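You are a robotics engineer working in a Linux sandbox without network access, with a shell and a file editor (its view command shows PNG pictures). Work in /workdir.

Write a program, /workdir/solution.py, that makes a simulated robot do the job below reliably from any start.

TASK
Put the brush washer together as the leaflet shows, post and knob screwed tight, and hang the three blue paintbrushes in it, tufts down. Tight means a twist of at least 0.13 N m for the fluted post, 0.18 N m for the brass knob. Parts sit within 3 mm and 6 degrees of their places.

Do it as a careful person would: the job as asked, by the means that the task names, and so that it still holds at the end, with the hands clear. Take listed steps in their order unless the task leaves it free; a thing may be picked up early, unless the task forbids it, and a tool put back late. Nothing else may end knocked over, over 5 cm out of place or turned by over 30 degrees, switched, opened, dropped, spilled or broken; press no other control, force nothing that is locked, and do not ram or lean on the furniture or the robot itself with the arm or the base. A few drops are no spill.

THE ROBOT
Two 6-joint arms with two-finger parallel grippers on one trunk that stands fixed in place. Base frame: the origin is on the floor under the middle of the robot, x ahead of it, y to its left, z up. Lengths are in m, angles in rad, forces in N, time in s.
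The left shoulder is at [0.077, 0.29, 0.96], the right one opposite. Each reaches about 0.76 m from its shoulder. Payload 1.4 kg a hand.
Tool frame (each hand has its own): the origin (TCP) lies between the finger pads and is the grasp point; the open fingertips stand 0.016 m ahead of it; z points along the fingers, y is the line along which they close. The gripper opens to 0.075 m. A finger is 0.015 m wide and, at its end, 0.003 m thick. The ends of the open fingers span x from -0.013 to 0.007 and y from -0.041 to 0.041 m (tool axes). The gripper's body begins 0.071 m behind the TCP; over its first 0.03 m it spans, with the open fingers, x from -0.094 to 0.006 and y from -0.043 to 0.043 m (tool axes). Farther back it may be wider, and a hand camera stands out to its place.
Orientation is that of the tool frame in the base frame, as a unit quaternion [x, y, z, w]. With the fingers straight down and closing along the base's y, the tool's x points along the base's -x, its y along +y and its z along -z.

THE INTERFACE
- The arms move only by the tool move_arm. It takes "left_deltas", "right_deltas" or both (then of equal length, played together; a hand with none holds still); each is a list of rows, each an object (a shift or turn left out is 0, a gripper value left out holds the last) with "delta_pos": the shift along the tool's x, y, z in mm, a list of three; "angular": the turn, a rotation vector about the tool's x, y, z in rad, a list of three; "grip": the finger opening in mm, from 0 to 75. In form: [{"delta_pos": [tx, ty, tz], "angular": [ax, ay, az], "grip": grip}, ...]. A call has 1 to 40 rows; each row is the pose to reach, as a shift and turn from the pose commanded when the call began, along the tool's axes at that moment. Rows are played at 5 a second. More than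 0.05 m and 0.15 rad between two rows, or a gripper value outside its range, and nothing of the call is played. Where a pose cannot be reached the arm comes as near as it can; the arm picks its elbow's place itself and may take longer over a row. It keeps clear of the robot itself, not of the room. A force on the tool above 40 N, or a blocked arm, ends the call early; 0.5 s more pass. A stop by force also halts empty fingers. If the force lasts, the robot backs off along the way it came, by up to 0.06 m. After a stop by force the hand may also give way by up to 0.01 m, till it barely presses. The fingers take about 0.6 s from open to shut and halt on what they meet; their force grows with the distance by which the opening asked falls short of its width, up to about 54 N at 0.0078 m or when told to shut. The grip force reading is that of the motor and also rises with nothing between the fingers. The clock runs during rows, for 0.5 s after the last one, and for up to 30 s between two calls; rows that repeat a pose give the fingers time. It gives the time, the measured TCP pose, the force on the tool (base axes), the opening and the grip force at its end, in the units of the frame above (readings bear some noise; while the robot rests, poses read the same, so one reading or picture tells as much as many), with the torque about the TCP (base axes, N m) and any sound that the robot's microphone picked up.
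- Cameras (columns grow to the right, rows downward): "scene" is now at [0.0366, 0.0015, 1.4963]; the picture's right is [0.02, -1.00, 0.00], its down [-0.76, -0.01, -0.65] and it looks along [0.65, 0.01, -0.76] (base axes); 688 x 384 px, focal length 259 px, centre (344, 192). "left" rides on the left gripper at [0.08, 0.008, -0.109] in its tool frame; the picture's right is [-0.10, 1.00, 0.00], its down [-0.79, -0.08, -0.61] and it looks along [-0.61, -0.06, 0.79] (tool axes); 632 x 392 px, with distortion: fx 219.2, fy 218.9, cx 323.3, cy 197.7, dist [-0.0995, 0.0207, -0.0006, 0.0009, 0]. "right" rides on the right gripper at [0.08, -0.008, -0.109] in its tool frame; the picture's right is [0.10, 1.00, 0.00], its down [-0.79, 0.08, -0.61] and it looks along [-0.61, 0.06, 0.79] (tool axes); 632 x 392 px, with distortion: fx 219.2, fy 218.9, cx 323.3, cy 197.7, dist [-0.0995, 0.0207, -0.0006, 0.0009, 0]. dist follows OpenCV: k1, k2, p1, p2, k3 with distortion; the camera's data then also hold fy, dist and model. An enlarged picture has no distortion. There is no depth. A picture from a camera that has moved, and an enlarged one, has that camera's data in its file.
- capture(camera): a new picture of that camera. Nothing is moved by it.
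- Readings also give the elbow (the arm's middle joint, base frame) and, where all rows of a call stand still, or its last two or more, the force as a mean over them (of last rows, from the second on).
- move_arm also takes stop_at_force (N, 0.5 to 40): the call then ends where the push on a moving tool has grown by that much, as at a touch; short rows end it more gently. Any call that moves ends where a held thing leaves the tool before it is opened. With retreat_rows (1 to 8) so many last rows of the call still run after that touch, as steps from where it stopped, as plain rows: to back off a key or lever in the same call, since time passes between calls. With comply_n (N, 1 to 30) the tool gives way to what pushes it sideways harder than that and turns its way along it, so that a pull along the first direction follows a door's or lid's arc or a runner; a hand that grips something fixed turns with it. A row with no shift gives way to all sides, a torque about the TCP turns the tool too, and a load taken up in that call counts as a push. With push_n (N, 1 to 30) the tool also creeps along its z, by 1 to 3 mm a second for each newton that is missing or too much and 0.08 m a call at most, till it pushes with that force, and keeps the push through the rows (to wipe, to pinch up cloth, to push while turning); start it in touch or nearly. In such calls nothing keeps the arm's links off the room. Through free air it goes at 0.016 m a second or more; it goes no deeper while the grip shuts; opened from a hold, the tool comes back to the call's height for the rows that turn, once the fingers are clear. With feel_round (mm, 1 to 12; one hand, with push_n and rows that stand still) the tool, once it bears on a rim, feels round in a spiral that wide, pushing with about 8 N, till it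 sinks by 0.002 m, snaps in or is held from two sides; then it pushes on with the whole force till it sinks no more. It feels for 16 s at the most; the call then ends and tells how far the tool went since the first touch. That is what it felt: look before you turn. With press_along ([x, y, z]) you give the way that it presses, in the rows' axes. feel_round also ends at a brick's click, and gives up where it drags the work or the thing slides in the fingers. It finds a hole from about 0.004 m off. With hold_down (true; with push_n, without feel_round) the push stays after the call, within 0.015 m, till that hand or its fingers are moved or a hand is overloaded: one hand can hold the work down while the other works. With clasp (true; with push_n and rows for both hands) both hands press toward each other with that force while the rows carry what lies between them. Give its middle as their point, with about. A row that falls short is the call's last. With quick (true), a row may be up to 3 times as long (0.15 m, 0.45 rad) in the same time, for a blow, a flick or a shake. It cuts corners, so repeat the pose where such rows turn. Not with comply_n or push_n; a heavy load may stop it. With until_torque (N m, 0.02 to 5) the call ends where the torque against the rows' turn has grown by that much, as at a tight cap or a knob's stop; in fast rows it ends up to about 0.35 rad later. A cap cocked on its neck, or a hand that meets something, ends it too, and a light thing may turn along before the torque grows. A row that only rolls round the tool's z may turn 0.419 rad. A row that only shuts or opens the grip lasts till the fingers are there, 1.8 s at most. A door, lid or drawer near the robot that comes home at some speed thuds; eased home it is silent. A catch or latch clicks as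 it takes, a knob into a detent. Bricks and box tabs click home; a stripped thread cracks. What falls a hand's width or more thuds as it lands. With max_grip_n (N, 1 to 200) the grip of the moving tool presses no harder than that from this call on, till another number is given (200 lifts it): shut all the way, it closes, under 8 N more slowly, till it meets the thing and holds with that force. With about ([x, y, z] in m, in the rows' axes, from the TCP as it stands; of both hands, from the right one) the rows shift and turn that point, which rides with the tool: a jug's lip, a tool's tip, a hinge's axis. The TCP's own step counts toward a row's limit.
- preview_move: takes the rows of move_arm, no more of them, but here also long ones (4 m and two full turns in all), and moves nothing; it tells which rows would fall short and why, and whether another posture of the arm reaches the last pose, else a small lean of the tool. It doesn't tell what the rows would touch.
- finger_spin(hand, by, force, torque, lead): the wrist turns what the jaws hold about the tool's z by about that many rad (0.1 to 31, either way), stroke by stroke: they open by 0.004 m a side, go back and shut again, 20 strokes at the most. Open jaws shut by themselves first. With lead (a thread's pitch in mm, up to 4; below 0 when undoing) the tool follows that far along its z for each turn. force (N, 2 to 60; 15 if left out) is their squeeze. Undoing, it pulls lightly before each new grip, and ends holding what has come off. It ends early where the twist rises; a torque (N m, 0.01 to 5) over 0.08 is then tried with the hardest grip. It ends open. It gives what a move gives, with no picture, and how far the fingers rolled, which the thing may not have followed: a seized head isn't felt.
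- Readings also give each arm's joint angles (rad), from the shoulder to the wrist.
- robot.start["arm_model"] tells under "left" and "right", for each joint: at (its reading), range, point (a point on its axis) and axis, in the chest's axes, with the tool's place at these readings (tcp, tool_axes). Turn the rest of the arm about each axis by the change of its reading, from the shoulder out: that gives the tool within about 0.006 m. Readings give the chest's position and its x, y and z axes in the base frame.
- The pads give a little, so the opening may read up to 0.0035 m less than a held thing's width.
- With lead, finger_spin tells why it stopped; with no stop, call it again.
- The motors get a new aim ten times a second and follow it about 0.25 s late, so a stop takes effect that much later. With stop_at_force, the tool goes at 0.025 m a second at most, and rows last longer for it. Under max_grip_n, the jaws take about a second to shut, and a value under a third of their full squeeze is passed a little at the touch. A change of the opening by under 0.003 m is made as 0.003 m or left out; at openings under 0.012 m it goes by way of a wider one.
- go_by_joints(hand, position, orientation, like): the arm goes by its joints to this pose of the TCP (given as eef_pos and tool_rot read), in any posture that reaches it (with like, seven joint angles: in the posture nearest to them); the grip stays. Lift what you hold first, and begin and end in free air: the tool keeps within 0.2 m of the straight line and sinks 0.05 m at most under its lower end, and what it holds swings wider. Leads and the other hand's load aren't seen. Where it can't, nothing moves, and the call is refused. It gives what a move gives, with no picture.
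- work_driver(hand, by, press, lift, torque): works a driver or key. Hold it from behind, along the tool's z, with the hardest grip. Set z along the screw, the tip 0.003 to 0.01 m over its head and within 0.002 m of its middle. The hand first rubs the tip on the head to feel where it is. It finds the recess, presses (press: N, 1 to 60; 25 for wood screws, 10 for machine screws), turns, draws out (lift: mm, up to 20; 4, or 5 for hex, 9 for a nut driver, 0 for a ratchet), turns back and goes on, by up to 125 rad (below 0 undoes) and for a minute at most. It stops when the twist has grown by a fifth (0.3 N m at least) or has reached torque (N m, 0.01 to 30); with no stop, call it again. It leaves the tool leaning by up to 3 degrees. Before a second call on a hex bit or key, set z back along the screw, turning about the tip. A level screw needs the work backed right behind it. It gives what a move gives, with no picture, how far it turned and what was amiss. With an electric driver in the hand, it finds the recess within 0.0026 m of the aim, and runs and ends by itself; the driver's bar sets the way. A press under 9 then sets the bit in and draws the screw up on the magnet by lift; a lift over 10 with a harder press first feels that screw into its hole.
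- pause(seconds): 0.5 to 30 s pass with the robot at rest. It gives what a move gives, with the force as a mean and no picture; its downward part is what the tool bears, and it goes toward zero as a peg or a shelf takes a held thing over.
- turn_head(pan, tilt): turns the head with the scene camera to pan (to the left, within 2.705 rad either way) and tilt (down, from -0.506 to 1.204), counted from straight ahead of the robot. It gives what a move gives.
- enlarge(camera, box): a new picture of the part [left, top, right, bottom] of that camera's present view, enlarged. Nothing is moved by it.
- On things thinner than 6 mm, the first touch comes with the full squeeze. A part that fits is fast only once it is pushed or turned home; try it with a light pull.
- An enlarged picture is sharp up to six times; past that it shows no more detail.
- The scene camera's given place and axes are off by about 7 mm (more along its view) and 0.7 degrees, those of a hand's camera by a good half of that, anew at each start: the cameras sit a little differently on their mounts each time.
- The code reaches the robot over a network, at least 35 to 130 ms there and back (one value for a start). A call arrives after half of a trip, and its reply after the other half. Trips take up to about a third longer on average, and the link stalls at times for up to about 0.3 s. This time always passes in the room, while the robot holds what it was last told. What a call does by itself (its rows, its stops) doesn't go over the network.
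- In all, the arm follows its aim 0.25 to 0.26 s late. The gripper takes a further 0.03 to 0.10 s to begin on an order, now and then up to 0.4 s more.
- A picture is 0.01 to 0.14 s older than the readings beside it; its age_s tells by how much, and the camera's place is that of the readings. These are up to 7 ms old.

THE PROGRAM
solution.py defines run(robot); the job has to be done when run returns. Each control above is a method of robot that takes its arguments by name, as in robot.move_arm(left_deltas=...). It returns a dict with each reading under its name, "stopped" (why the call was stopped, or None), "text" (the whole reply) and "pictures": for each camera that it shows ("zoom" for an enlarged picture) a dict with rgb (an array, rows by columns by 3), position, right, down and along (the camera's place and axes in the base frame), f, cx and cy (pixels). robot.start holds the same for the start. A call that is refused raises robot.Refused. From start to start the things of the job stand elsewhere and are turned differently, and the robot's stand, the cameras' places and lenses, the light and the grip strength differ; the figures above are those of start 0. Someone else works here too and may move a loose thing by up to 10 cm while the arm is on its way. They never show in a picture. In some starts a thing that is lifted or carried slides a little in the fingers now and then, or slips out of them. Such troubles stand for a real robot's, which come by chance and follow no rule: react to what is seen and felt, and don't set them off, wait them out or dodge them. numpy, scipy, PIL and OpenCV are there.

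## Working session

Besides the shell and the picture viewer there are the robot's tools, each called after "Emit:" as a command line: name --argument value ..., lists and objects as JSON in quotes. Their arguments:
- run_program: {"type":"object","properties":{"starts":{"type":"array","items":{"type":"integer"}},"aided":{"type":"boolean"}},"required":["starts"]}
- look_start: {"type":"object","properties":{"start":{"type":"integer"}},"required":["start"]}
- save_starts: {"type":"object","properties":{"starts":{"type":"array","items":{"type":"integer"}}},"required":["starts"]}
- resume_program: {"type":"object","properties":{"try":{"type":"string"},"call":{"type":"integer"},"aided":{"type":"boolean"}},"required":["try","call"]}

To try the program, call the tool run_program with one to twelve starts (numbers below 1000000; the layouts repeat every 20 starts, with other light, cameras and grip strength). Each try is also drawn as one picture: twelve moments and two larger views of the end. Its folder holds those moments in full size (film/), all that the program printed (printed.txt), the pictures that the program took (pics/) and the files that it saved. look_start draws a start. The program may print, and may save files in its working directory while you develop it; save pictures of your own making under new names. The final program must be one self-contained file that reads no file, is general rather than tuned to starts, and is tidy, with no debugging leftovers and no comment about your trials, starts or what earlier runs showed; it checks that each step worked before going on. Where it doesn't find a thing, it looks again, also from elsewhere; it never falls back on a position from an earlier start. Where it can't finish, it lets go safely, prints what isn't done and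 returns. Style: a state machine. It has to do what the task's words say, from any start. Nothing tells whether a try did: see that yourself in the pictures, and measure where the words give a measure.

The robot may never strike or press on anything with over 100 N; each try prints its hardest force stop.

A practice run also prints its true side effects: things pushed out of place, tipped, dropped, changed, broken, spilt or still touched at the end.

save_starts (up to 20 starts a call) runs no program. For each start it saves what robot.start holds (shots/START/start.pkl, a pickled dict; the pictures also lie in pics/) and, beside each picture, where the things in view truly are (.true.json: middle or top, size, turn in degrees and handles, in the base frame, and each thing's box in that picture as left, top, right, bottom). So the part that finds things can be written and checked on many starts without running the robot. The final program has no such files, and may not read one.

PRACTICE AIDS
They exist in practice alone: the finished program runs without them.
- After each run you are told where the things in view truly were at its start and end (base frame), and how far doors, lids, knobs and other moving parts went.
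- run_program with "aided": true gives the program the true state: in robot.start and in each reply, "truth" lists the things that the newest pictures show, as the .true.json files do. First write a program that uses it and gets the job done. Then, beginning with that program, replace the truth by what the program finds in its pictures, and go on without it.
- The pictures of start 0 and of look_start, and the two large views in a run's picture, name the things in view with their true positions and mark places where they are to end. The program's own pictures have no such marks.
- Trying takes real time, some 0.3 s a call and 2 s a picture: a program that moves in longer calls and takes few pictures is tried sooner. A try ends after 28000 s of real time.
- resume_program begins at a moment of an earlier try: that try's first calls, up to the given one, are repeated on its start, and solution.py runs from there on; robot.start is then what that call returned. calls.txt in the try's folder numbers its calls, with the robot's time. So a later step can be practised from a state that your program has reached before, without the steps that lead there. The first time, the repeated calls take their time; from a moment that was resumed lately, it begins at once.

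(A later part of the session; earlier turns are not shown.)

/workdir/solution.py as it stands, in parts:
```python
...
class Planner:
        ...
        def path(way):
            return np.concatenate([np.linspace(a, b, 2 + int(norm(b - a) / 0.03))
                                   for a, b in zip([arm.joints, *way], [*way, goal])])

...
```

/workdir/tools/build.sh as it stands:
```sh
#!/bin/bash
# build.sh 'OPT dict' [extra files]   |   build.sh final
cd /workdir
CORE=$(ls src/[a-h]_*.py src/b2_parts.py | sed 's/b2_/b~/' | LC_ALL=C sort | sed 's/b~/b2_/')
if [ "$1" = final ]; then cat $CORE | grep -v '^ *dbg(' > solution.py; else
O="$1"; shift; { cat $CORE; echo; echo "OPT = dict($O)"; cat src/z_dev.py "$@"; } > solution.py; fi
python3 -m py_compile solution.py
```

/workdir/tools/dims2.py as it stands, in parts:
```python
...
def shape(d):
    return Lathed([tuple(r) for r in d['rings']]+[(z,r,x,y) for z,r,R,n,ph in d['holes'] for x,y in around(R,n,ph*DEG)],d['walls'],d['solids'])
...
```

View /workdir/runs/032_start404/film.png

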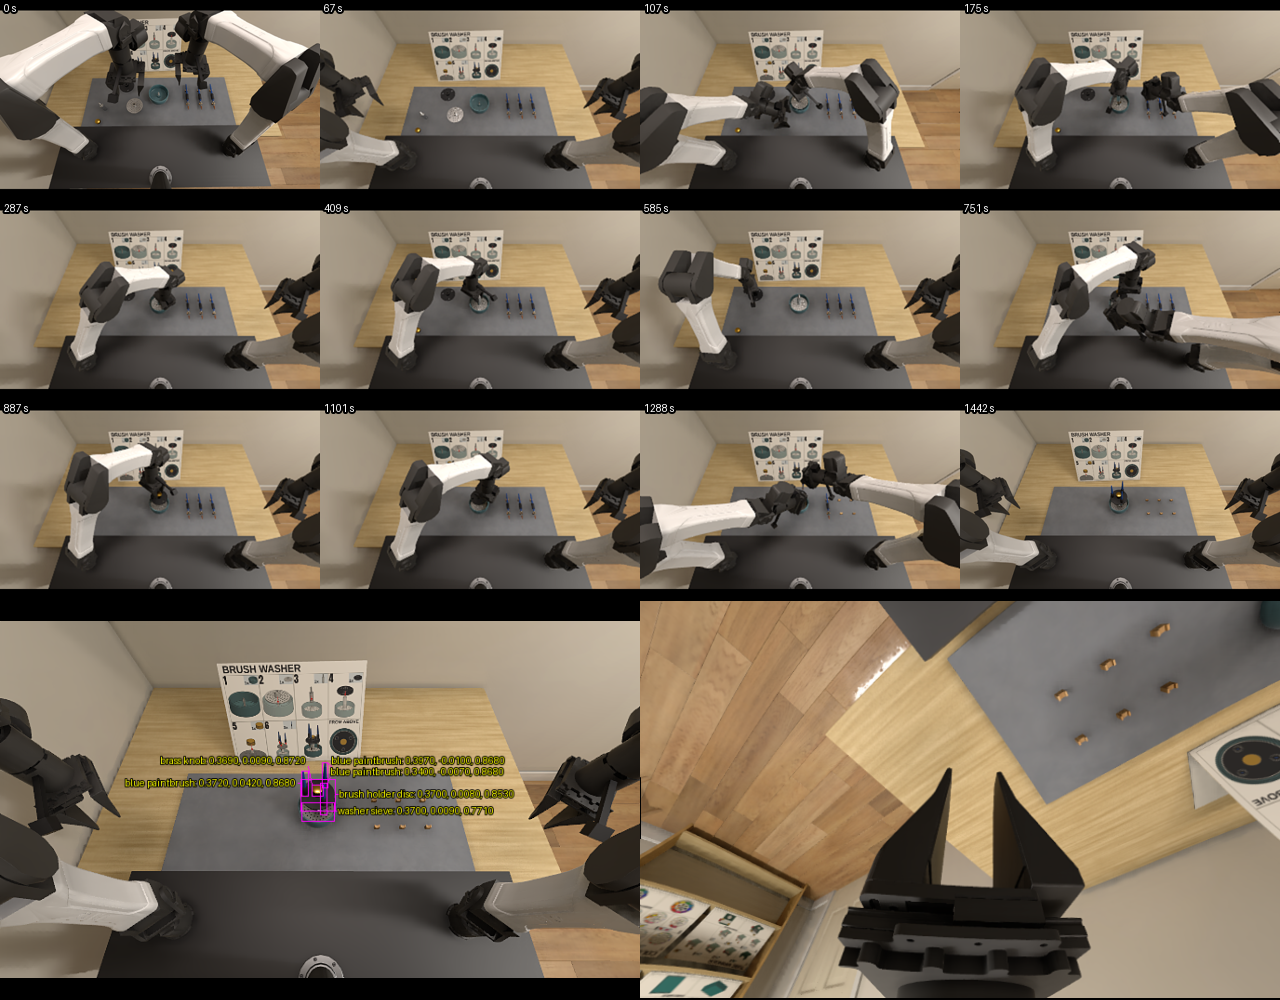

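Emit:
run_program --starts '[410,411,412,413,414,415,416,417,418,419]'

```text
start 410: the program ran to its end; ended at 1316 s after 696 calls; force stops 0; side effects: none; picture: runs/033_start410/film.png
truly, at the start (base frame, m): washer sieve middle [0.355, 0.168, 0.753], turned -79.0 degrees; brush holder disc middle [0.52, 0.121, 0.752], turned 165.0 degrees; blue paintbrush middle [0.459, -0.215, 0.758], turned -90.0 degrees; blue paintbrush middle [0.459, -0.29, 0.758], turned -90.0 degrees; blue paintbrush middle [0.459, -0.365, 0.758], turned -90.0 degrees; fluted post middle [0.39, 0.265, 0.787], turned -90.0 degrees; brass knob middle [0.463, 0.341, 0.75], turned -121.0 degrees; brush washer board middle [0.44, -0.045, 0.744], turned -90.0 degrees; washer pot middle [0.47, -0.045, 0.767], turned -90.0 degrees
truly, at the end (base frame, m): washer sieve middle [0.468, -0.046, 0.771], turned -95.0 degrees; brush holder disc middle [0.468, -0.046, 0.853], turned 163.0 degrees; blue paintbrush middle [0.489, -0.07, 0.868], turned -63.0 degrees; blue paintbrush middle [0.434, -0.054, 0.868], turned -92.0 degrees; blue paintbrush middle [0.478, -0.013, 0.868], turned -123.0 degrees; fluted post middle [0.468, -0.045, 0.828], turned -124.0 degrees; brass knob middle [0.468, -0.045, 0.872], turned -157.0 degrees
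The post is tightened with 0.31 N m.
The knob is tightened with 0.35 N m.
The brush washer is put together and the brushes hang in it.

start 411: the program ran to its end; ended at 1297 s after 753 calls; force stops 0; side effects: none; picture: runs/033_start411/film.png
truly, at the start (base frame, m): washer sieve middle [0.226, 0.281, 0.753], turned 103.0 degrees; brush holder disc middle [0.439, 0.27, 0.752], turned 125.0 degrees; blue paintbrush middle [0.36, -0.065, 0.758], turned -90.0 degrees; blue paintbrush middle [0.36, -0.14, 0.758], turned -90.0 degrees; blue paintbrush middle [0.36, -0.215, 0.758], turned -90.0 degrees; fluted post middle [0.29, 0.415, 0.787], turned -90.0 degrees; brass knob middle [0.312, 0.371, 0.75], turned -143.0 degrees; washer pot middle [0.37, 0.105, 0.767], turned -90.0 degrees; brush washer board middle [0.34, 0.105, 0.744], turned -90.0 degrees; brush washer leaflet middle [0.67, 0.056, 0.863], turned -95.0 degrees
truly, at the end (base frame, m): washer sieve middle [0.369, 0.105, 0.771], turned 138.0 degrees; brush holder disc middle [0.369, 0.105, 0.853], turned 65.0 degrees; blue paintbrush middle [0.342, 0.086, 0.868], turned -47.0 degrees; blue paintbrush middle [0.4, 0.092, 0.868], turned -43.0 degrees; blue paintbrush middle [0.366, 0.139, 0.868], turned -102.0 degrees; fluted post middle [0.37, 0.105, 0.828], turned -158.0 degrees; brass knob middle [0.37, 0.105, 0.872], turned -129.0 degrees; washer pot middle [0.37, 0.105, 0.767], turned -93.0 degrees; brush washer board middle [0.34, 0.105, 0.744], turned -90.0 degrees
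The post is tightened with 0.35 N m.
Setback: the left arm stopped in row 6 (left hand): the held thing left the tool; the commanded pose is now the measured one
Setback: the left arm stopped in row 5 (left hand): the held thing left the tool; the commanded pose is now the measured one
The knob is tightened with 0.34 N m.
Setback: the right arm has no clear way
The brush washer is put together and the brushes hang in it.

start 412: the program ran to its end; ended at 1334 s after 779 calls; force stops 0; side effects: none; picture: runs/033_start412/film.png
truly, at the start (base frame, m): washer sieve middle [0.321, 0.191, 0.753], turned 157.0 degrees; brush holder disc middle [0.512, 0.262, 0.752], turned -63.0 degrees; blue paintbrush middle [0.409, -0.115, 0.758], turned -90.0 degrees; blue paintbrush middle [0.409, -0.19, 0.758], turned -90.0 degrees; blue paintbrush middle [0.409, -0.265, 0.758], turned -90.0 degrees; fluted post middle [0.34, 0.365, 0.787], turned -90.0 degrees; brass knob middle [0.407, 0.374, 0.75], turned -66.0 degrees; washer pot middle [0.42, 0.055, 0.767], turned -90.0 degrees; brush washer board middle [0.39, 0.055, 0.744], turned -90.0 degrees
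truly, at the end (base frame, m): washer sieve middle [0.419, 0.055, 0.771], turned 144.0 degrees; brush holder disc middle [0.42, 0.056, 0.853], turned -62.0 degrees; blue paintbrush middle [0.39, 0.041, 0.868], turned -59.0 degrees; blue paintbrush middle [0.422, 0.089, 0.868], turned -100.0 degrees; blue paintbrush middle [0.449, 0.037, 0.868], turned -50.0 degrees; fluted post middle [0.42, 0.056, 0.828], turned -121.0 degrees; brass knob middle [0.42, 0.056, 0.872], turned -98.0 degrees
The post is tightened with 0.30 N m.
Setback: the left arm stopped in row 6 (left hand): the held thing left the tool; the commanded pose is now the measured one
The knob is tightened with 0.34 N m.
The brush washer is put together and the brushes hang in it.

start 413: the program ran to its end; ended at 1366 s after 747 calls; force stops 0; side effects: none; picture: runs/033_start413/film.png
truly, at the start (base frame, m): washer sieve middle [0.337, 0.102, 0.753], turned 12.0 degrees; brush holder disc middle [0.598, 0.186, 0.752], turned 177.0 degrees; blue paintbrush middle [0.46, -0.265, 0.758], turned -90.0 degrees; blue paintbrush middle [0.46, -0.34, 0.758], turned -90.0 degrees; blue paintbrush middle [0.46, -0.415, 0.758], turned -90.0 degrees; fluted post middle [0.39, 0.215, 0.787], turned -90.0 degrees; brass knob middle [0.448, 0.168, 0.75], turned -11.0 degrees
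truly, at the end (base frame, m): washer sieve middle [0.471, -0.092, 0.771], turned -34.0 degrees; brush holder disc middle [0.47, -0.092, 0.853], turned 163.0 degrees; blue paintbrush middle [0.438, -0.101, 0.868], turned -48.0 degrees; blue paintbrush middle [0.479, -0.059, 0.868], turned -118.0 degrees; blue paintbrush middle [0.493, -0.116, 0.868], turned -60.0 degrees; fluted post middle [0.47, -0.092, 0.828], turned -132.0 degrees; brass knob middle [0.47, -0.092, 0.872], turned -50.0 degrees
The post is tightened with 0.32 N m.
The knob is tightened with 0.35 N m.
The brush washer is put together and the brushes hang in it.

start 414: the program ran to its end; ended at 1745 s after 1016 calls; force stops 0; side effects: none; picture: runs/033_start414/film.png
truly, at the start (base frame, m): washer sieve middle [0.391, 0.191, 0.753], turned -64.0 degrees; brush holder disc middle [0.631, 0.164, 0.752], turned 5.0 degrees; blue paintbrush middle [0.51, -0.165, 0.758], turned -90.0 degrees; blue paintbrush middle [0.51, -0.24, 0.758], turned -90.0 degrees; blue paintbrush middle [0.51, -0.315, 0.758], turned -90.0 degrees; fluted post middle [0.44, 0.315, 0.787], turned -90.0 degrees; brass knob middle [0.616, 0.391, 0.75], turned -41.0 degrees; brush washer board middle [0.49, 0.005, 0.744], turned -90.0 degrees; washer pot middle [0.52, 0.005, 0.767], turned -90.0 degrees
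truly, at the end (base frame, m): washer sieve middle [0.522, 0.002, 0.771], turned -57.0 degrees; brush holder disc middle [0.521, 0.002, 0.853], turned -77.0 degrees; blue paintbrush middle [0.544, -0.023, 0.868], turned -41.0 degrees; blue paintbrush middle [0.531, 0.035, 0.868], turned -112.0 degrees; blue paintbrush middle [0.489, -0.005, 0.868], turned -122.0 degrees; fluted post middle [0.522, 0.002, 0.828], turned -113.0 degrees; brass knob middle [0.522, 0.002, 0.872], turned -79.0 degrees
Setback: the left arm stopped in row 6 (left hand): the held thing left the tool; the commanded pose is now the measured one
Setback: the left arm stopped in row 6 (left hand): the held thing left the tool; the commanded pose is now the measured one
The post is tightened with 0.35 N m.
The knob is tightened with 0.34 N m.
The brush washer is put together and the brushes hang in it.

start 415: the program ran to its end; ended at 1484 s after 801 calls; force stops 0; side effects: none; picture: runs/033_start415/film.png
truly, at the start (base frame, m): washer sieve middle [0.477, 0.071, 0.753], turned -88.0 degrees; brush holder disc middle [0.603, 0.081, 0.752], turned -152.0 degrees; blue paintbrush middle [0.509, -0.265, 0.758], turned -90.0 degrees; blue paintbrush middle [0.509, -0.34, 0.758], turned -90.0 degrees; blue paintbrush middle [0.509, -0.415, 0.758], turned -90.0 degrees; fluted post middle [0.44, 0.215, 0.787], turned -90.0 degrees; brass knob middle [0.555, 0.175, 0.75], turned 60.0 degrees
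truly, at the end (base frame, m): washer sieve middle [0.517, -0.097, 0.771], turned -119.0 degrees; brush holder disc middle [0.516, -0.097, 0.853], turned 158.0 degrees; blue paintbrush middle [0.483, -0.102, 0.868], turned -121.0 degrees; blue paintbrush middle [0.528, -0.065, 0.868], turned -131.0 degrees; blue paintbrush middle [0.537, -0.122, 0.868], turned -49.0 degrees; fluted post middle [0.517, -0.096, 0.828], turned -109.0 degrees; brass knob middle [0.517, -0.096, 0.872], turned 28.0 degrees
Setback: the sieve is not where it was
Setback: the right arm cannot reach
The post is tightened with 0.31 N m.
The knob is tightened with 0.35 N m.
The brush washer is put together and the brushes hang in it.

start 416: the program ran to its end; ended at 1289 s after 734 calls; force stops 0; side effects: none; picture: runs/033_start416/film.png
truly, at the start (base frame, m): washer sieve middle [0.289, 0.285, 0.753], turned -17.0 degrees; brush holder disc middle [0.503, 0.319, 0.752], turned -77.0 degrees; blue paintbrush middle [0.41, -0.065, 0.758], turned -90.0 degrees; blue paintbrush middle [0.41, -0.14, 0.758], turned -90.0 degrees; blue paintbrush middle [0.41, -0.215, 0.758], turned -90.0 degrees; fluted post middle [0.34, 0.415, 0.787], turned -90.0 degrees; brass knob middle [0.306, 0.481, 0.75], turned -128.0 degrees
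truly, at the end (base frame, m): washer sieve middle [0.419, 0.106, 0.771], turned -7.0 degrees; brush holder disc middle [0.42, 0.106, 0.853], turned -177.0 degrees; blue paintbrush middle [0.39, 0.088, 0.868], turned -73.0 degrees; blue paintbrush middle [0.418, 0.14, 0.868], turned -96.0 degrees; blue paintbrush middle [0.449, 0.091, 0.868], turned -46.0 degrees; fluted post middle [0.419, 0.107, 0.828], turned -107.0 degrees; brass knob middle [0.419, 0.107, 0.872], turned 164.0 degrees; washer pot middle [0.419, 0.107, 0.767], turned -95.0 degrees; brush washer board middle [0.39, 0.105, 0.744], turned -90.0 degrees
The post is tightened with 0.34 N m.
Setback: the disc is not where it was
The knob is tightened with 0.35 N m.
The brush washer is put together and the brushes hang in it.

start 417: the program ran to its end; ended at 1335 s after 737 calls; force stops 0; side effects: none; picture: runs/033_start417/film.png
truly, at the start (base frame, m): washer sieve middle [0.252, 0.175, 0.753], turned 71.0 degrees; brush holder disc middle [0.488, 0.269, 0.752], turned 9.0 degrees; blue paintbrush middle [0.359, -0.215, 0.758], turned -90.0 degrees; blue paintbrush middle [0.359, -0.29, 0.758], turned -90.0 degrees; blue paintbrush middle [0.359, -0.365, 0.758], turned -90.0 degrees; fluted post middle [0.29, 0.265, 0.787], turned -90.0 degrees; brass knob middle [0.348, 0.225, 0.75], turned 120.0 degrees; washer pot middle [0.37, -0.045, 0.767], turned -90.0 degrees; brush washer board middle [0.34, -0.045, 0.744], turned -90.0 degrees; brush washer leaflet middle [0.681, -0.058, 0.863], turned -100.0 degrees
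truly, at the end (base frame, m): washer sieve middle [0.371, -0.044, 0.771], turned 33.0 degrees; brush holder disc middle [0.37, -0.045, 0.853], turned -66.0 degrees; blue paintbrush middle [0.34, -0.058, 0.868], turned -86.0 degrees; blue paintbrush middle [0.398, -0.063, 0.868], turned -55.0 degrees; blue paintbrush middle [0.375, -0.01, 0.868], turned -105.0 degrees; fluted post middle [0.37, -0.044, 0.828], turned -84.0 degrees; brass knob middle [0.37, -0.044, 0.872], turned 72.0 degrees
The post is tightened with 0.33 N m.
The knob is tightened with 0.34 N m.
The brush washer is put together and the brushes hang in it.

start 418: the program ran to its end; ended at 1333 s after 718 calls; force stops 0; side effects: none; picture: runs/033_start418/film.png
truly, at the start (base frame, m): washer sieve middle [0.293, 0.213, 0.753], turned -117.0 degrees; brush holder disc middle [0.486, 0.249, 0.752], turned -13.0 degrees; blue paintbrush middle [0.41, -0.165, 0.758], turned -90.0 degrees; blue paintbrush middle [0.41, -0.24, 0.758], turned -90.0 degrees; blue paintbrush middle [0.41, -0.315, 0.758], turned -90.0 degrees; fluted post middle [0.34, 0.315, 0.787], turned -90.0 degrees; brass knob middle [0.525, 0.335, 0.75], turned 97.0 degrees; washer pot middle [0.42, 0.005, 0.767], turned -90.0 degrees; brush washer board middle [0.39, 0.005, 0.744], turned -90.0 degrees; brush washer leaflet middle [0.709, 0.055, 0.863], turned -86.0 degrees
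truly, at the end (base frame, m): washer sieve middle [0.419, 0.007, 0.771], turned -128.0 degrees; brush holder disc middle [0.418, 0.007, 0.853], turned -70.0 degrees; blue paintbrush middle [0.388, -0.005, 0.868], turned -63.0 degrees; blue paintbrush middle [0.444, -0.014, 0.868], turned -55.0 degrees; blue paintbrush middle [0.424, 0.042, 0.868], turned -118.0 degrees; fluted post middle [0.418, 0.008, 0.828], turned -129.0 degrees; brass knob middle [0.418, 0.008, 0.872], turned 59.0 degrees
The post is tightened with 0.35 N m.
The knob is tightened with 0.35 N m.
The brush washer is put together and the brushes hang in it.

start 419: the program ran to its end; ended at 1371 s after 754 calls; force stops 0; side effects: none; picture: runs/033_start419/film.png
truly, at the start (base frame, m): washer sieve middle [0.322, 0.039, 0.753], turned -104.0 degrees; brush holder disc middle [0.541, 0.339, 0.752], turned -9.0 degrees; blue paintbrush middle [0.459, -0.065, 0.758], turned -90.0 degrees; blue paintbrush middle [0.459, -0.14, 0.758], turned -90.0 degrees; blue paintbrush middle [0.459, -0.215, 0.758], turned -90.0 degrees; fluted post middle [0.39, 0.415, 0.787], turned -90.0 degrees; brass knob middle [0.4, 0.457, 0.75], turned 101.0 degrees; washer pot middle [0.47, 0.105, 0.767], turned -90.0 degrees; brush washer board middle [0.44, 0.105, 0.744], turned -90.0 degrees
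truly, at the end (base frame, m): washer sieve middle [0.471, 0.106, 0.771], turned -95.0 degrees; brush holder disc middle [0.471, 0.105, 0.853], turned -57.0 degrees; blue paintbrush middle [0.5, 0.09, 0.868], turned -48.0 degrees; blue paintbrush middle [0.441, 0.087, 0.868], turned -61.0 degrees; blue paintbrush middle [0.469, 0.14, 0.868], turned -97.0 degrees; fluted post middle [0.471, 0.106, 0.828], turned -107.0 degrees; brass knob middle [0.471, 0.106, 0.872], turned 76.0 degrees
The post is tightened with 0.33 N m.
The knob is tightened with 0.34 N m.
The brush washer is put together and the brushes hang in it.
```

```bash
cd /workdir; grep -h 'EXTRA' runs/0[23]*/dbg.txt | sed 's/^\[[^]]*\]//; s/[0-9.]\+/N/g' | cut -c1-110 | sort | uniq -c | sort -rn | head; tools/build.sh ""
```

```text
     14  EXTRA move_arm {'right hand out of reach, approached as far as the arm can': 'row N (row N: joint N at its en
      1  EXTRA move_arm {'right hand out of reach, approached as far as the arm can': "row N (row N: the arm would mee
      1  EXTRA move_arm {'right hand out of reach, approached as far as the arm can': "row N (row N: the arm can't tak
      1  EXTRA move_arm {'heard': 'thud'}
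```

Emit:
run_program --starts '[404,411,407,415]' --aided true

```text
start 404: the program ran to its end; ended at 1346 s after 734 calls; force stops 0; side effects: none; picture: runs/034_start404/film.png
truly, at the start (base frame, m): washer sieve middle [0.31, 0.147, 0.753], turned -144.0 degrees; brush holder disc middle [0.445, 0.205, 0.752], turned 168.0 degrees; blue paintbrush middle [0.36, -0.165, 0.758], turned -90.0 degrees; blue paintbrush middle [0.36, -0.24, 0.758], turned -90.0 degrees; blue paintbrush middle [0.36, -0.315, 0.758], turned -90.0 degrees; fluted post middle [0.29, 0.315, 0.787], turned -90.0 degrees; brass knob middle [0.215, 0.343, 0.75], turned 67.0 degrees; washer pot middle [0.37, 0.005, 0.767], turned -90.0 degrees; brush washer board middle [0.34, 0.005, 0.744], turned -90.0 degrees; brush washer leaflet middle [0.656, 0.078, 0.863], turned -88.0 degrees
truly, at the end (base frame, m): washer sieve middle [0.369, 0.008, 0.771], turned -164.0 degrees; brush holder disc middle [0.368, 0.007, 0.853], turned 58.0 degrees; blue paintbrush middle [0.34, -0.009, 0.868], turned -60.0 degrees; blue paintbrush middle [0.397, -0.01, 0.868], turned -49.0 degrees; blue paintbrush middle [0.369, 0.04, 0.868], turned -109.0 degrees; fluted post middle [0.368, 0.007, 0.828], turned -175.0 degrees; brass knob middle [0.368, 0.007, 0.872], turned 162.0 degrees
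The post is tightened with 0.34 N m.
Setback: the knob is not where it was
The knob is tightened with 0.37 N m.
The brush washer is put together and the brushes hang in it.

start 411: the program ran to its end; ended at 1261 s after 725 calls; force stops 0; side effects: none; picture: runs/034_start411/film.png
truly, at the start (base frame, m): washer sieve middle [0.226, 0.281, 0.753], turned 103.0 degrees; brush holder disc middle [0.439, 0.27, 0.752], turned 125.0 degrees; blue paintbrush middle [0.36, -0.065, 0.758], turned -90.0 degrees; blue paintbrush middle [0.36, -0.14, 0.758], turned -90.0 degrees; blue paintbrush middle [0.36, -0.215, 0.758], turned -90.0 degrees; fluted post middle [0.29, 0.415, 0.787], turned -90.0 degrees; brass knob middle [0.312, 0.371, 0.75], turned -143.0 degrees; washer pot middle [0.37, 0.105, 0.767], turned -90.0 degrees; brush washer board middle [0.34, 0.105, 0.744], turned -90.0 degrees; brush washer leaflet middle [0.67, 0.056, 0.863], turned -95.0 degrees
truly, at the end (base frame, m): washer sieve middle [0.371, 0.107, 0.771], turned 132.0 degrees; brush holder disc middle [0.371, 0.107, 0.853], turned 65.0 degrees; blue paintbrush middle [0.342, 0.088, 0.868], turned -46.0 degrees; blue paintbrush middle [0.402, 0.094, 0.868], turned -42.0 degrees; blue paintbrush middle [0.367, 0.141, 0.868], turned -102.0 degrees; fluted post middle [0.371, 0.107, 0.828], turned -163.0 degrees; brass knob middle [0.371, 0.107, 0.872], turned 152.0 degrees; washer pot middle [0.371, 0.107, 0.767], turned -95.0 degrees; brush washer board middle [0.34, 0.105, 0.744], turned -90.0 degrees
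The post is tightened with 0.33 N m.
The knob is tightened with 0.33 N m.
The brush washer is put together and the brushes hang in it.

start 407: the program ran to its end; ended at 1300 s after 719 calls; force stops 0; side effects: none; picture: runs/034_start407/film.png
truly, at the start (base frame, m): washer sieve middle [0.253, 0.295, 0.753], turned -56.0 degrees; brush holder disc middle [0.429, 0.302, 0.752], turned 45.0 degrees; blue paintbrush middle [0.359, -0.065, 0.758], turned -90.0 degrees; blue paintbrush middle [0.359, -0.14, 0.758], turned -90.0 degrees; blue paintbrush middle [0.359, -0.215, 0.758], turned -90.0 degrees; fluted post middle [0.29, 0.415, 0.787], turned -90.0 degrees; brass knob middle [0.389, 0.45, 0.75], turned -144.0 degrees; washer pot middle [0.37, 0.105, 0.767], turned -90.0 degrees; brush washer board middle [0.34, 0.105, 0.744], turned -90.0 degrees; brush washer leaflet middle [0.634, 0.198, 0.863], turned -88.0 degrees
truly, at the end (base frame, m): washer sieve middle [0.37, 0.105, 0.771], turned -32.0 degrees; brush holder disc middle [0.37, 0.106, 0.853], turned -53.0 degrees; blue paintbrush middle [0.343, 0.086, 0.868], turned -57.0 degrees; blue paintbrush middle [0.4, 0.093, 0.868], turned -41.0 degrees; blue paintbrush middle [0.367, 0.139, 0.868], turned -102.0 degrees; fluted post middle [0.369, 0.105, 0.828], turned -173.0 degrees; brass knob middle [0.369, 0.105, 0.872], turned -178.0 degrees; washer pot middle [0.369, 0.105, 0.767], turned -95.0 degrees; brush washer board middle [0.34, 0.105, 0.744], turned -90.0 degrees
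The post is tightened with 0.33 N m.
The knob is tightened with 0.34 N m.
The brush washer is put together and the brushes hang in it.

start 415: the program ran to its end; ended at 1447 s after 790 calls; force stops 0; side effects: none; picture: runs/034_start415/film.png
truly, at the start (base frame, m): washer sieve middle [0.477, 0.071, 0.753], turned -88.0 degrees; brush holder disc middle [0.603, 0.081, 0.752], turned -152.0 degrees; blue paintbrush middle [0.509, -0.265, 0.758], turned -90.0 degrees; blue paintbrush middle [0.509, -0.34, 0.758], turned -90.0 degrees; blue paintbrush middle [0.509, -0.415, 0.758], turned -90.0 degrees; fluted post middle [0.44, 0.215, 0.787], turned -90.0 degrees; brass knob middle [0.555, 0.175, 0.75], turned 60.0 degrees
truly, at the end (base frame, m): washer sieve middle [0.516, -0.097, 0.771], turned -108.0 degrees; brush holder disc middle [0.515, -0.097, 0.853], turned 159.0 degrees; blue paintbrush middle [0.482, -0.102, 0.868], turned -123.0 degrees; blue paintbrush middle [0.528, -0.064, 0.868], turned -130.0 degrees; blue paintbrush middle [0.536, -0.122, 0.868], turned -52.0 degrees; fluted post middle [0.515, -0.097, 0.828], turned -118.0 degrees; brass knob middle [0.515, -0.097, 0.872], turned 28.0 degrees
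The post is tightened with 0.26 N m.
The knob is tightened with 0.34 N m.
The brush washer is put together and the brushes hang in it.
```

```bash
cd /workdir; cp old/final_v2.py solution.py; python3 - <<'EOF'
import json,glob,os,numpy as np
for run,lo,hi in (('033_start411',540,753),('032_start404',330,440)):
    calls=[l.split() for l in open(f'runs/{run}/calls.txt')]
    pics=sorted(glob.glob(f'runs/{run}/pics/*.png'),key=lambda f:int(os.path.basename(f).split('_')[0]))
    pc=[c for c in calls if c[3] in('capture','enlarge')]; pics=pics[len(pics)-len(pc):]; m={c[0]:os.path.basename(p)[:-4] for c,p in zip(pc,pics)}
    out=[];t0=0
    for c in calls:
        t=float(c[1])
        if lo<=int(c[0])<=hi:
            if c[3]=='capture': out.append(f'[{c[0]}:{m[c[0]]}]')
            elif c[3]=='enlarge': out.append('z')
            else: out.append(f'{t-t0:.0f}')
        t0=t
    print(run,' '.join(out))
EOF
```

```text
033_start411 1 2 [542:591_left] z 5 2 4 [547:596_right] z 2 [550:599_right] 2 1 2 2 [555:605_right] z 8 5 [559:609_left] [560:610_right] z z 2 3 [565:615_left] [566:616_right] z z 2 1 1 1 1 1 1 1 1 1 1 1 1 1 1 1 1 1 1 1 1 1 1 1 [593:643_left] [594:644_right] z z 3 1 2 1 [601:652_left] [602:653_right] z z 6 3 1 3 2 7 [611:662_scene] z z z z z z 2 4 [620:671_right] z 2 [623:674_right] 2 1 1 2 2 [629:680_right] z 7 6 [633:684_left] [634:685_right] z z 2 3 [639:690_left] [640:691_right] z z 3 1 1 1 1 1 1 1 1 1 1 1 1 1 1 1 1 1 1 1 1 1 1 1 1 1 1 1 1 1 [673:725_left] [674:726_right] z z 3 1 3 [680:732_left] [681:733_right] z z 6 6 2 5 [688:740_right] z 2 [691:743_right] 2 1 2 2 [696:748_right] z 9 5 [700:753_left] [701:754_right] z z 2 3 [706:759_left] [707:760_right] z z 2 1 1 1 1 1 1 1 1 1 1 1 1 1 1 1 1 1 1 1 1 1 1 1 1 [735:788_left] [736:789_right] z z 2 1 2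 [742:795_left] [743:796_right] z z 7 4 [748:801_left] z [750:803_scene] z 5 1
032_start404 z 5 1 1 1 4 [336:376_scene] z z z z z z 6 [344:384_left] z 6 2 4 [349:389_left] z 2 [352:392_left] 2 1 2 2 [357:397_left] z 7 10 [361:402_left] [362:403_right] z z 8 2 8 [368:409_left] [369:410_right] z z 3 3 [374:416_left] [375:417_right] z z 3 1 1 1 1 1 1 1 1 1 1 1 1 1 1 1 1 1 1 1 [398:440_left] [399:441_right] z z 3 1 2 [405:447_left] [406:448_right] z z 7 6 2 6 [413:456_left] z 2 [416:459_left] 2 1 1 2 2 [422:465_left] z 6 9 [426:470_left] [427:471_right] z z 2 3 [432:476_left] [433:477_right] z z 2 1 1 1 1
```

```bash
cd /workdir; tools/build.sh final; cmp solution.py old/final_v2.py && cmp solution.py runs/033_start419/solution.py && echo same
```

```text
same
```

Emit:
run_program --starts '[51234,68015,7720,90411,31407,120964,845502,27618,663329,4985,509873,77796]'

```text
start 51234: the program ran to its end; ended at 1498 s after 856 calls; force stops 0; side effects: none; picture: runs/035_start51234/film.png
truly, at the start (base frame, m): washer sieve middle [0.391, 0.191, 0.753], turned -64.0 degrees; brush holder disc middle [0.631, 0.164, 0.752], turned 5.0 degrees; blue paintbrush middle [0.51, -0.165, 0.758], turned -90.0 degrees; blue paintbrush middle [0.51, -0.24, 0.758], turned -90.0 degrees; blue paintbrush middle [0.51, -0.315, 0.758], turned -90.0 degrees; fluted post middle [0.44, 0.315, 0.787], turned -90.0 degrees; brass knob middle [0.616, 0.391, 0.75], turned -41.0 degrees; brush washer board middle [0.49, 0.005, 0.744], turned -90.0 degrees; washer pot middle [0.52, 0.005, 0.767], turned -90.0 degrees
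truly, at the end (base frame, m): washer sieve middle [0.517, 0.001, 0.771], turned -74.0 degrees; brush holder disc middle [0.517, 0.001, 0.853], turned -71.0 degrees; blue paintbrush middle [0.486, -0.008, 0.868], turned -122.0 degrees; blue paintbrush middle [0.524, 0.036, 0.868], turned -110.0 degrees; blue paintbrush middle [0.543, -0.02, 0.868], turned -64.0 degrees; fluted post middle [0.517, 0.002, 0.828], turned -109.0 degrees; brass knob middle [0.517, 0.002, 0.872], turned -64.0 degrees
The post is tightened with 0.33 N m.
The knob is tightened with 0.34 N m.
The brush washer is put together and the brushes hang in it.

start 68015: the program ran to its end; ended at 1376 s after 739 calls; force stops 0; side effects: none; picture: runs/035_start68015/film.png
truly, at the start (base frame, m): washer sieve middle [0.477, 0.071, 0.753], turned -88.0 degrees; brush holder disc middle [0.603, 0.081, 0.752], turned -152.0 degrees; blue paintbrush middle [0.51, -0.265, 0.758], turned -90.0 degrees; blue paintbrush middle [0.51, -0.34, 0.758], turned -90.0 degrees; blue paintbrush middle [0.51, -0.415, 0.758], turned -90.0 degrees; fluted post middle [0.44, 0.215, 0.787], turned -90.0 degrees; brass knob middle [0.555, 0.175, 0.75], turned 60.0 degrees
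truly, at the end (base frame, m): washer sieve middle [0.522, -0.093, 0.771], turned -109.0 degrees; brush holder disc middle [0.521, -0.092, 0.853], turned 156.0 degrees; blue paintbrush middle [0.486, -0.096, 0.868], turned -121.0 degrees; blue paintbrush middle [0.535, -0.062, 0.868], turned -131.0 degrees; blue paintbrush middle [0.541, -0.12, 0.868], turned -51.0 degrees; fluted post middle [0.521, -0.093, 0.828], turned -108.0 degrees; brass knob middle [0.521, -0.093, 0.872], turned 30.0 degrees
The post is tightened with 0.33 N m.
The knob is tightened with 0.34 N m.
The brush washer is put together and the brushes hang in it.

start 7720: the program ran to its end; ended at 1386 s after 761 calls; force stops 0; side effects: none; picture: runs/035_start7720/film.png
truly, at the start (base frame, m): washer sieve middle [0.397, 0.174, 0.753], turned -80.0 degrees; brush holder disc middle [0.542, 0.194, 0.752], turned -6.0 degrees; blue paintbrush middle [0.509, -0.215, 0.758], turned -90.0 degrees; blue paintbrush middle [0.509, -0.29, 0.758], turned -90.0 degrees; blue paintbrush middle [0.509, -0.365, 0.758], turned -90.0 degrees; fluted post middle [0.44, 0.265, 0.787], turned -90.0 degrees; brass knob middle [0.489, 0.34, 0.75], turned 50.0 degrees
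truly, at the end (base frame, m): washer sieve middle [0.521, -0.046, 0.771], turned -108.0 degrees; brush holder disc middle [0.519, -0.046, 0.853], turned -72.0 degrees; blue paintbrush middle [0.487, -0.055, 0.868], turned -116.0 degrees; blue paintbrush middle [0.545, -0.067, 0.868], turned -56.0 degrees; blue paintbrush middle [0.526, -0.012, 0.868], turned -115.0 degrees; fluted post middle [0.52, -0.045, 0.828], turned -113.0 degrees; brass knob middle [0.52, -0.046, 0.872], turned 27.0 degrees
The post is tightened with 0.34 N m.
The knob is tightened with 0.35 N m.
The brush washer is put together and the brushes hang in it.

start 90411: the program ran to its end; ended at 1281 s after 702 calls; force stops 0; side effects: none; picture: runs/035_start90411/film.png
truly, at the start (base frame, m): washer sieve middle [0.226, 0.281, 0.753], turned 103.0 degrees; brush holder disc middle [0.439, 0.27, 0.752], turned 125.0 degrees; blue paintbrush middle [0.359, -0.065, 0.758], turned -90.0 degrees; blue paintbrush middle [0.359, -0.14, 0.758], turned -90.0 degrees; blue paintbrush middle [0.359, -0.215, 0.758], turned -90.0 degrees; fluted post middle [0.29, 0.415, 0.787], turned -90.0 degrees; brass knob middle [0.312, 0.371, 0.75], turned -143.0 degrees; washer pot middle [0.37, 0.105, 0.767], turned -90.0 degrees; brush washer board middle [0.34, 0.105, 0.744], turned -90.0 degrees; brush washer leaflet middle [0.67, 0.056, 0.863], turned -95.0 degrees
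truly, at the end (base frame, m): washer sieve middle [0.37, 0.105, 0.771], turned 137.0 degrees; brush holder disc middle [0.369, 0.105, 0.853], turned 63.0 degrees; blue paintbrush middle [0.341, 0.087, 0.868], turned -47.0 degrees; blue paintbrush middle [0.4, 0.091, 0.868], turned -42.0 degrees; blue paintbrush middle [0.368, 0.139, 0.868], turned -102.0 degrees; fluted post middle [0.369, 0.105, 0.828], turned -163.0 degrees; brass knob middle [0.369, 0.105, 0.872], turned 149.0 degrees; washer pot middle [0.369, 0.105, 0.767], turned -94.0 degrees; brush washer board middle [0.34, 0.105, 0.744], turned -90.0 degrees
The post is tightened with 0.35 N m.
The knob is tightened with 0.34 N m.
The brush washer is put together and the brushes hang in it.

start 31407: the program ran to its end; ended at 1293 s after 696 calls; force stops 0; side effects: none; picture: runs/035_start31407/film.png
truly, at the start (base frame, m): washer sieve middle [0.253, 0.295, 0.753], turned -56.0 degrees; brush holder disc middle [0.429, 0.302, 0.752], turned 45.0 degrees; blue paintbrush middle [0.36, -0.065, 0.758], turned -90.0 degrees; blue paintbrush middle [0.36, -0.14, 0.758], turned -90.0 degrees; blue paintbrush middle [0.36, -0.215, 0.758], turned -90.0 degrees; fluted post middle [0.29, 0.415, 0.787], turned -90.0 degrees; brass knob middle [0.389, 0.45, 0.75], turned -144.0 degrees; washer pot middle [0.37, 0.105, 0.767], turned -90.0 degrees; brush washer board middle [0.34, 0.105, 0.744], turned -90.0 degrees; brush washer leaflet middle [0.634, 0.198, 0.863], turned -88.0 degrees
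truly, at the end (base frame, m): washer sieve middle [0.368, 0.104, 0.771], turned -21.0 degrees; brush holder disc middle [0.368, 0.104, 0.853], turned -52.0 degrees; blue paintbrush middle [0.342, 0.084, 0.868], turned -57.0 degrees; blue paintbrush middle [0.4, 0.092, 0.868], turned -42.0 degrees; blue paintbrush middle [0.363, 0.139, 0.868], turned -101.0 degrees; fluted post middle [0.368, 0.104, 0.828], turned -166.0 degrees; brass knob middle [0.368, 0.104, 0.872], turned -173.0 degrees; washer pot middle [0.368, 0.104, 0.767], turned -92.0 degrees; brush washer board middle [0.34, 0.105, 0.744], turned -90.0 degrees
The post is tightened with 0.35 N m.
The knob is tightened with 0.35 N m.
The brush washer is put together and the brushes hang in it.

start 120964: the program ran to its end; ended at 1319 s after 725 calls; force stops 0; side effects: none; picture: runs/035_start120964/film.png
truly, at the start (base frame, m): washer sieve middle [0.31, 0.147, 0.753], turned -144.0 degrees; brush holder disc middle [0.445, 0.205, 0.752], turned 168.0 degrees; blue paintbrush middle [0.359, -0.165, 0.758], turned -90.0 degrees; blue paintbrush middle [0.359, -0.24, 0.758], turned -90.0 degrees; blue paintbrush middle [0.359, -0.315, 0.758], turned -90.0 degrees; fluted post middle [0.29, 0.315, 0.787], turned -90.0 degrees; brass knob middle [0.215, 0.343, 0.75], turned 67.0 degrees; washer pot middle [0.37, 0.005, 0.767], turned -90.0 degrees; brush washer board middle [0.34, 0.005, 0.744], turned -90.0 degrees; brush washer leaflet middle [0.656, 0.077, 0.863], turned -88.0 degrees
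truly, at the end (base frame, m): washer sieve middle [0.369, 0.007, 0.771], turned -162.0 degrees; brush holder disc middle [0.368, 0.007, 0.853], turned 56.0 degrees; blue paintbrush middle [0.337, -0.01, 0.868], turned -60.0 degrees; blue paintbrush middle [0.396, -0.011, 0.868], turned -50.0 degrees; blue paintbrush middle [0.369, 0.04, 0.868], turned -110.0 degrees; fluted post middle [0.368, 0.007, 0.828], turned 179.0 degrees; brass knob middle [0.368, 0.007, 0.872], turned 11.0 degrees
Setback: the right arm stopped in row 6 (right hand): the held thing left the tool; the commanded pose is now the measured one
The post is tightened with 0.35 N m.
The knob is tightened with 0.34 N m.
The brush washer is put together and the brushes hang in it.

start 845502: the program ran to its end; ended at 1337 s after 737 calls; force stops 0; side effects: none; picture: runs/035_start845502/film.png
truly, at the start (base frame, m): washer sieve middle [0.293, -0.088, 0.753], turned -173.0 degrees; brush holder disc middle [0.451, 0.155, 0.752], turned 150.0 degrees; blue paintbrush middle [0.409, -0.165, 0.758], turned -90.0 degrees; blue paintbrush middle [0.409, -0.24, 0.758], turned -90.0 degrees; blue paintbrush middle [0.409, -0.315, 0.758], turned -90.0 degrees; fluted post middle [0.34, 0.315, 0.787], turned -90.0 degrees; brass knob middle [0.366, 0.375, 0.75], turned -175.0 degrees; washer pot middle [0.42, 0.005, 0.767], turned -90.0 degrees; brush washer board middle [0.39, 0.005, 0.744], turned -90.0 degrees; brush washer leaflet middle [0.727, 0.057, 0.863], turned -105.0 degrees
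truly, at the end (base frame, m): washer sieve middle [0.422, 0.004, 0.771], turned 180.0 degrees; brush holder disc middle [0.422, 0.004, 0.853], turned 171.0 degrees; blue paintbrush middle [0.389, -0.008, 0.868], turned -85.0 degrees; blue paintbrush middle [0.448, -0.016, 0.868], turned -55.0 degrees; blue paintbrush middle [0.427, 0.038, 0.868], turned -115.0 degrees; fluted post middle [0.422, 0.005, 0.828], turned -125.0 degrees; brass knob middle [0.422, 0.005, 0.872], turned 147.0 degrees
The post is tightened with 0.31 N m.
The knob is tightened with 0.33 N m.
The brush washer is put together and the brushes hang in it.

start 27618: the program ran to its end; ended at 1380 s after 737 calls; force stops 0; side effects: none; picture: runs/035_start27618/film.png
truly, at the start (base frame, m): washer sieve middle [0.293, 0.213, 0.753], turned -117.0 degrees; brush holder disc middle [0.486, 0.249, 0.752], turned -13.0 degrees; blue paintbrush middle [0.41, -0.165, 0.758], turned -90.0 degrees; blue paintbrush middle [0.41, -0.24, 0.758], turned -90.0 degrees; blue paintbrush middle [0.41, -0.315, 0.758], turned -90.0 degrees; fluted post middle [0.34, 0.315, 0.787], turned -90.0 degrees; brass knob middle [0.525, 0.335, 0.75], turned 97.0 degrees; washer pot middle [0.42, 0.005, 0.767], turned -90.0 degrees; brush washer board middle [0.39, 0.005, 0.744], turned -90.0 degrees
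truly, at the end (base frame, m): washer sieve middle [0.422, 0.006, 0.771], turned -124.0 degrees; brush holder disc middle [0.422, 0.006, 0.853], turned -66.0 degrees; blue paintbrush middle [0.449, -0.014, 0.868], turned -55.0 degrees; blue paintbrush middle [0.426, 0.04, 0.868], turned -115.0 degrees; blue paintbrush middle [0.392, -0.009, 0.868], turned -64.0 degrees; fluted post middle [0.422, 0.006, 0.828], turned -123.0 degrees; brass knob middle [0.422, 0.006, 0.872], turned 65.0 degrees
The post is tightened with 0.31 N m.
The knob is tightened with 0.33 N m.
The brush washer is put together and the brushes hang in it.

start 663329: the program ran to its end; ended at 1365 s after 787 calls; force stops 0; side effects: none; picture: runs/035_start663329/film.png
truly, at the start (base frame, m): washer sieve middle [0.341, 0.172, 0.753], turned 99.0 degrees; brush holder disc middle [0.515, 0.305, 0.752], turned -90.0 degrees; blue paintbrush middle [0.459, -0.065, 0.758], turned -90.0 degrees; blue paintbrush middle [0.459, -0.14, 0.758], turned -90.0 degrees; blue paintbrush middle [0.459, -0.215, 0.758], turned -90.0 degrees; fluted post middle [0.39, 0.415, 0.787], turned -90.0 degrees; brass knob middle [0.307, 0.395, 0.75], turned 126.0 degrees; washer pot middle [0.47, 0.105, 0.767], turned -90.0 degrees; brush washer board middle [0.44, 0.105, 0.744], turned -90.0 degrees
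truly, at the end (base frame, m): washer sieve middle [0.472, 0.103, 0.771], turned 81.0 degrees; brush holder disc middle [0.472, 0.103, 0.853], turned 175.0 degrees; blue paintbrush middle [0.498, 0.083, 0.868], turned -41.0 degrees; blue paintbrush middle [0.44, 0.09, 0.868], turned -70.0 degrees; blue paintbrush middle [0.477, 0.137, 0.868], turned -111.0 degrees; fluted post middle [0.472, 0.104, 0.828], turned -108.0 degrees; brass knob middle [0.472, 0.104, 0.872], turned 61.0 degrees
The post is tightened with 0.26 N m.
The knob is tightened with 0.35 N m.
The brush washer is put together and the brushes hang in it.

start 4985: the program ran to its end; ended at 1370 s after 760 calls; force stops 0; side effects: none; picture: runs/035_start4985/film.png
truly, at the start (base frame, m): washer sieve middle [0.231, -0.018, 0.753], turned -171.0 degrees; brush holder disc middle [0.485, 0.274, 0.752], turned 169.0 degrees; blue paintbrush middle [0.359, -0.215, 0.758], turned -90.0 degrees; blue paintbrush middle [0.359, -0.29, 0.758], turned -90.0 degrees; blue paintbrush middle [0.359, -0.365, 0.758], turned -90.0 degrees; fluted post middle [0.29, 0.265, 0.787], turned -90.0 degrees; brass knob middle [0.29, 0.363, 0.75], turned 159.0 degrees; washer pot middle [0.37, -0.045, 0.767], turned -90.0 degrees; brush washer board middle [0.34, -0.045, 0.744], turned -90.0 degrees; brush washer leaflet middle [0.667, -0.067, 0.863], turned -84.0 degrees
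truly, at the end (base frame, m): washer sieve middle [0.373, -0.044, 0.771], turned -152.0 degrees; brush holder disc middle [0.372, -0.045, 0.853], turned 56.0 degrees; blue paintbrush middle [0.342, -0.06, 0.868], turned -85.0 degrees; blue paintbrush middle [0.4, -0.063, 0.868], turned -45.0 degrees; blue paintbrush middle [0.374, -0.01, 0.868], turned -105.0 degrees; fluted post middle [0.372, -0.044, 0.828], turned -87.0 degrees; brass knob middle [0.372, -0.044, 0.872], turned 157.0 degrees
The post is tightened with 0.33 N m.
Setback: the left arm stopped in row 6 (left hand): the held thing left the tool; the commanded pose is now the measured one
Setback: the left arm stopped in row 16 (left hand): the held thing left the tool; the commanded pose is now the measured one
The knob is tightened with 0.39 N m.
The brush washer is put together and the brushes hang in it.

start 509873: the program ran to its end; ended at 1347 s after 733 calls; force stops 0; side effects: none; picture: runs/035_start509873/film.png
truly, at the start (base frame, m): washer sieve middle [0.337, 0.102, 0.753], turned 12.0 degrees; brush holder disc middle [0.598, 0.186, 0.752], turned 177.0 degrees; blue paintbrush middle [0.459, -0.265, 0.758], turned -90.0 degrees; blue paintbrush middle [0.459, -0.34, 0.758], turned -90.0 degrees; blue paintbrush middle [0.459, -0.415, 0.758], turned -90.0 degrees; fluted post middle [0.39, 0.215, 0.787], turned -90.0 degrees; brass knob middle [0.448, 0.168, 0.75], turned -11.0 degrees; washer pot middle [0.47, -0.095, 0.767], turned -90.0 degrees; brush washer board middle [0.44, -0.095, 0.744], turned -90.0 degrees
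truly, at the end (base frame, m): washer sieve middle [0.469, -0.095, 0.771], turned -16.0 degrees; brush holder disc middle [0.469, -0.095, 0.853], turned 165.0 degrees; blue paintbrush middle [0.436, -0.104, 0.868], turned -108.0 degrees; blue paintbrush middle [0.477, -0.063, 0.868], turned -118.0 degrees; blue paintbrush middle [0.493, -0.118, 0.868], turned -58.0 degrees; fluted post middle [0.469, -0.095, 0.828], turned -127.0 degrees; brass knob middle [0.469, -0.095, 0.872], turned -46.0 degrees
The post is tightened with 0.32 N m.
The knob is tightened with 0.34 N m.
The brush washer is put together and the brushes hang in it.

start 77796: the program ran to its end; ended at 1318 s after 696 calls; force stops 0; side effects: none; picture: runs/035_start77796/film.png
truly, at the start (base frame, m): washer sieve middle [0.289, 0.285, 0.753], turned -17.0 degrees; brush holder disc middle [0.503, 0.319, 0.752], turned -77.0 degrees; blue paintbrush middle [0.409, -0.065, 0.758], turned -90.0 degrees; blue paintbrush middle [0.409, -0.14, 0.758], turned -90.0 degrees; blue paintbrush middle [0.409, -0.215, 0.758], turned -90.0 degrees; fluted post middle [0.34, 0.415, 0.787], turned -90.0 degrees; brass knob middle [0.306, 0.481, 0.75], turned -128.0 degrees; washer pot middle [0.42, 0.105, 0.767], turned -90.0 degrees; brush washer board middle [0.39, 0.105, 0.744], turned -90.0 degrees; brush washer leaflet middle [0.674, 0.001, 0.863], turned -88.0 degrees
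truly, at the end (base frame, m): washer sieve middle [0.422, 0.108, 0.771], turned -9.0 degrees; brush holder disc middle [0.422, 0.108, 0.853], turned 180.0 degrees; blue paintbrush middle [0.394, 0.091, 0.868], turned -63.0 degrees; blue paintbrush middle [0.45, 0.09, 0.868], turned -46.0 degrees; blue paintbrush middle [0.423, 0.14, 0.868], turned -106.0 degrees; fluted post middle [0.421, 0.108, 0.828], turned -111.0 degrees; brass knob middle [0.421, 0.108, 0.872], turned 161.0 degrees; washer pot middle [0.421, 0.108, 0.767], turned -97.0 degrees; brush washer board middle [0.39, 0.105, 0.744], turned -90.0 degrees
The post is tightened with 0.34 N m.
The knob is tightened with 0.34 N m.
The brush washer is put together and the brushes hang in it.
```

```bash
cd /workdir; grep -n 'STATE release knob\|tighten [0-9]' runs/034_start404/dbg.txt | sed 's/  */ /g' | cut -c1-300
python3 - <<'EOF'
import glob,os,cv2,numpy as np
ims=[]
for r in ('035_start4985','035_start663329','035_start90411','033_start414'):
    p=sorted(glob.glob(f'runs/{r}/pics/*.png'),key=lambda f:int(os.path.basename(f).split('_')[0]))[-3]
    im=np.ascontiguousarray(cv2.imread(p)[::-1,::-1]); s=420/im.shape[0]; im=cv2.resize(im,None,fx=s,fy=s); cv2.putText(im,r,(3,16),0,0.55,(0,0,255),1); ims.append(im)
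w=max(i.shape[1] for i in ims); ims=[np.pad(i,((0,0),(0,w-i.shape[1]),(0,0))) for i in ims]
cv2.imwrite('/tmp/ends.png',np.vstack([np.hstack(ims[:2]),np.hstack(ims[2:])]))
EOF
```

```text
344:[248 489s] tighten 41.337 [ 0. 0. 0. 0.02 0.08 0.01 0.02 -0.03 0.03 0.04 0.09 0.13 0.14 0.13 0.14 0.22 0.25 0.28 0.25 0.31 0.37 0.34] [ 0.6 -1.1 18. ] [(0.37, 0.005, 0.767, -90.0, 0)] [(0.37, 0.005, 0.828, -160.0, 0)]
611:[508 1027s] tighten 122.024 [0. 0. 0.03 0.07 0.06 0.1 0.1 0.11 0.15 0.12 0.16 0.16 0.18 0.19 0.21 0.23 0.23 0.36 0.26 0.24 0.32 0.29 0.31 0.51] [-1.2 -1.5 17.3] [(0.368, 0.007, 0.767, -92.0, 0)] [(0.368, 0.007, 0.872, 164.0, 0)]
612:[509 1032s] STATE release knob
```

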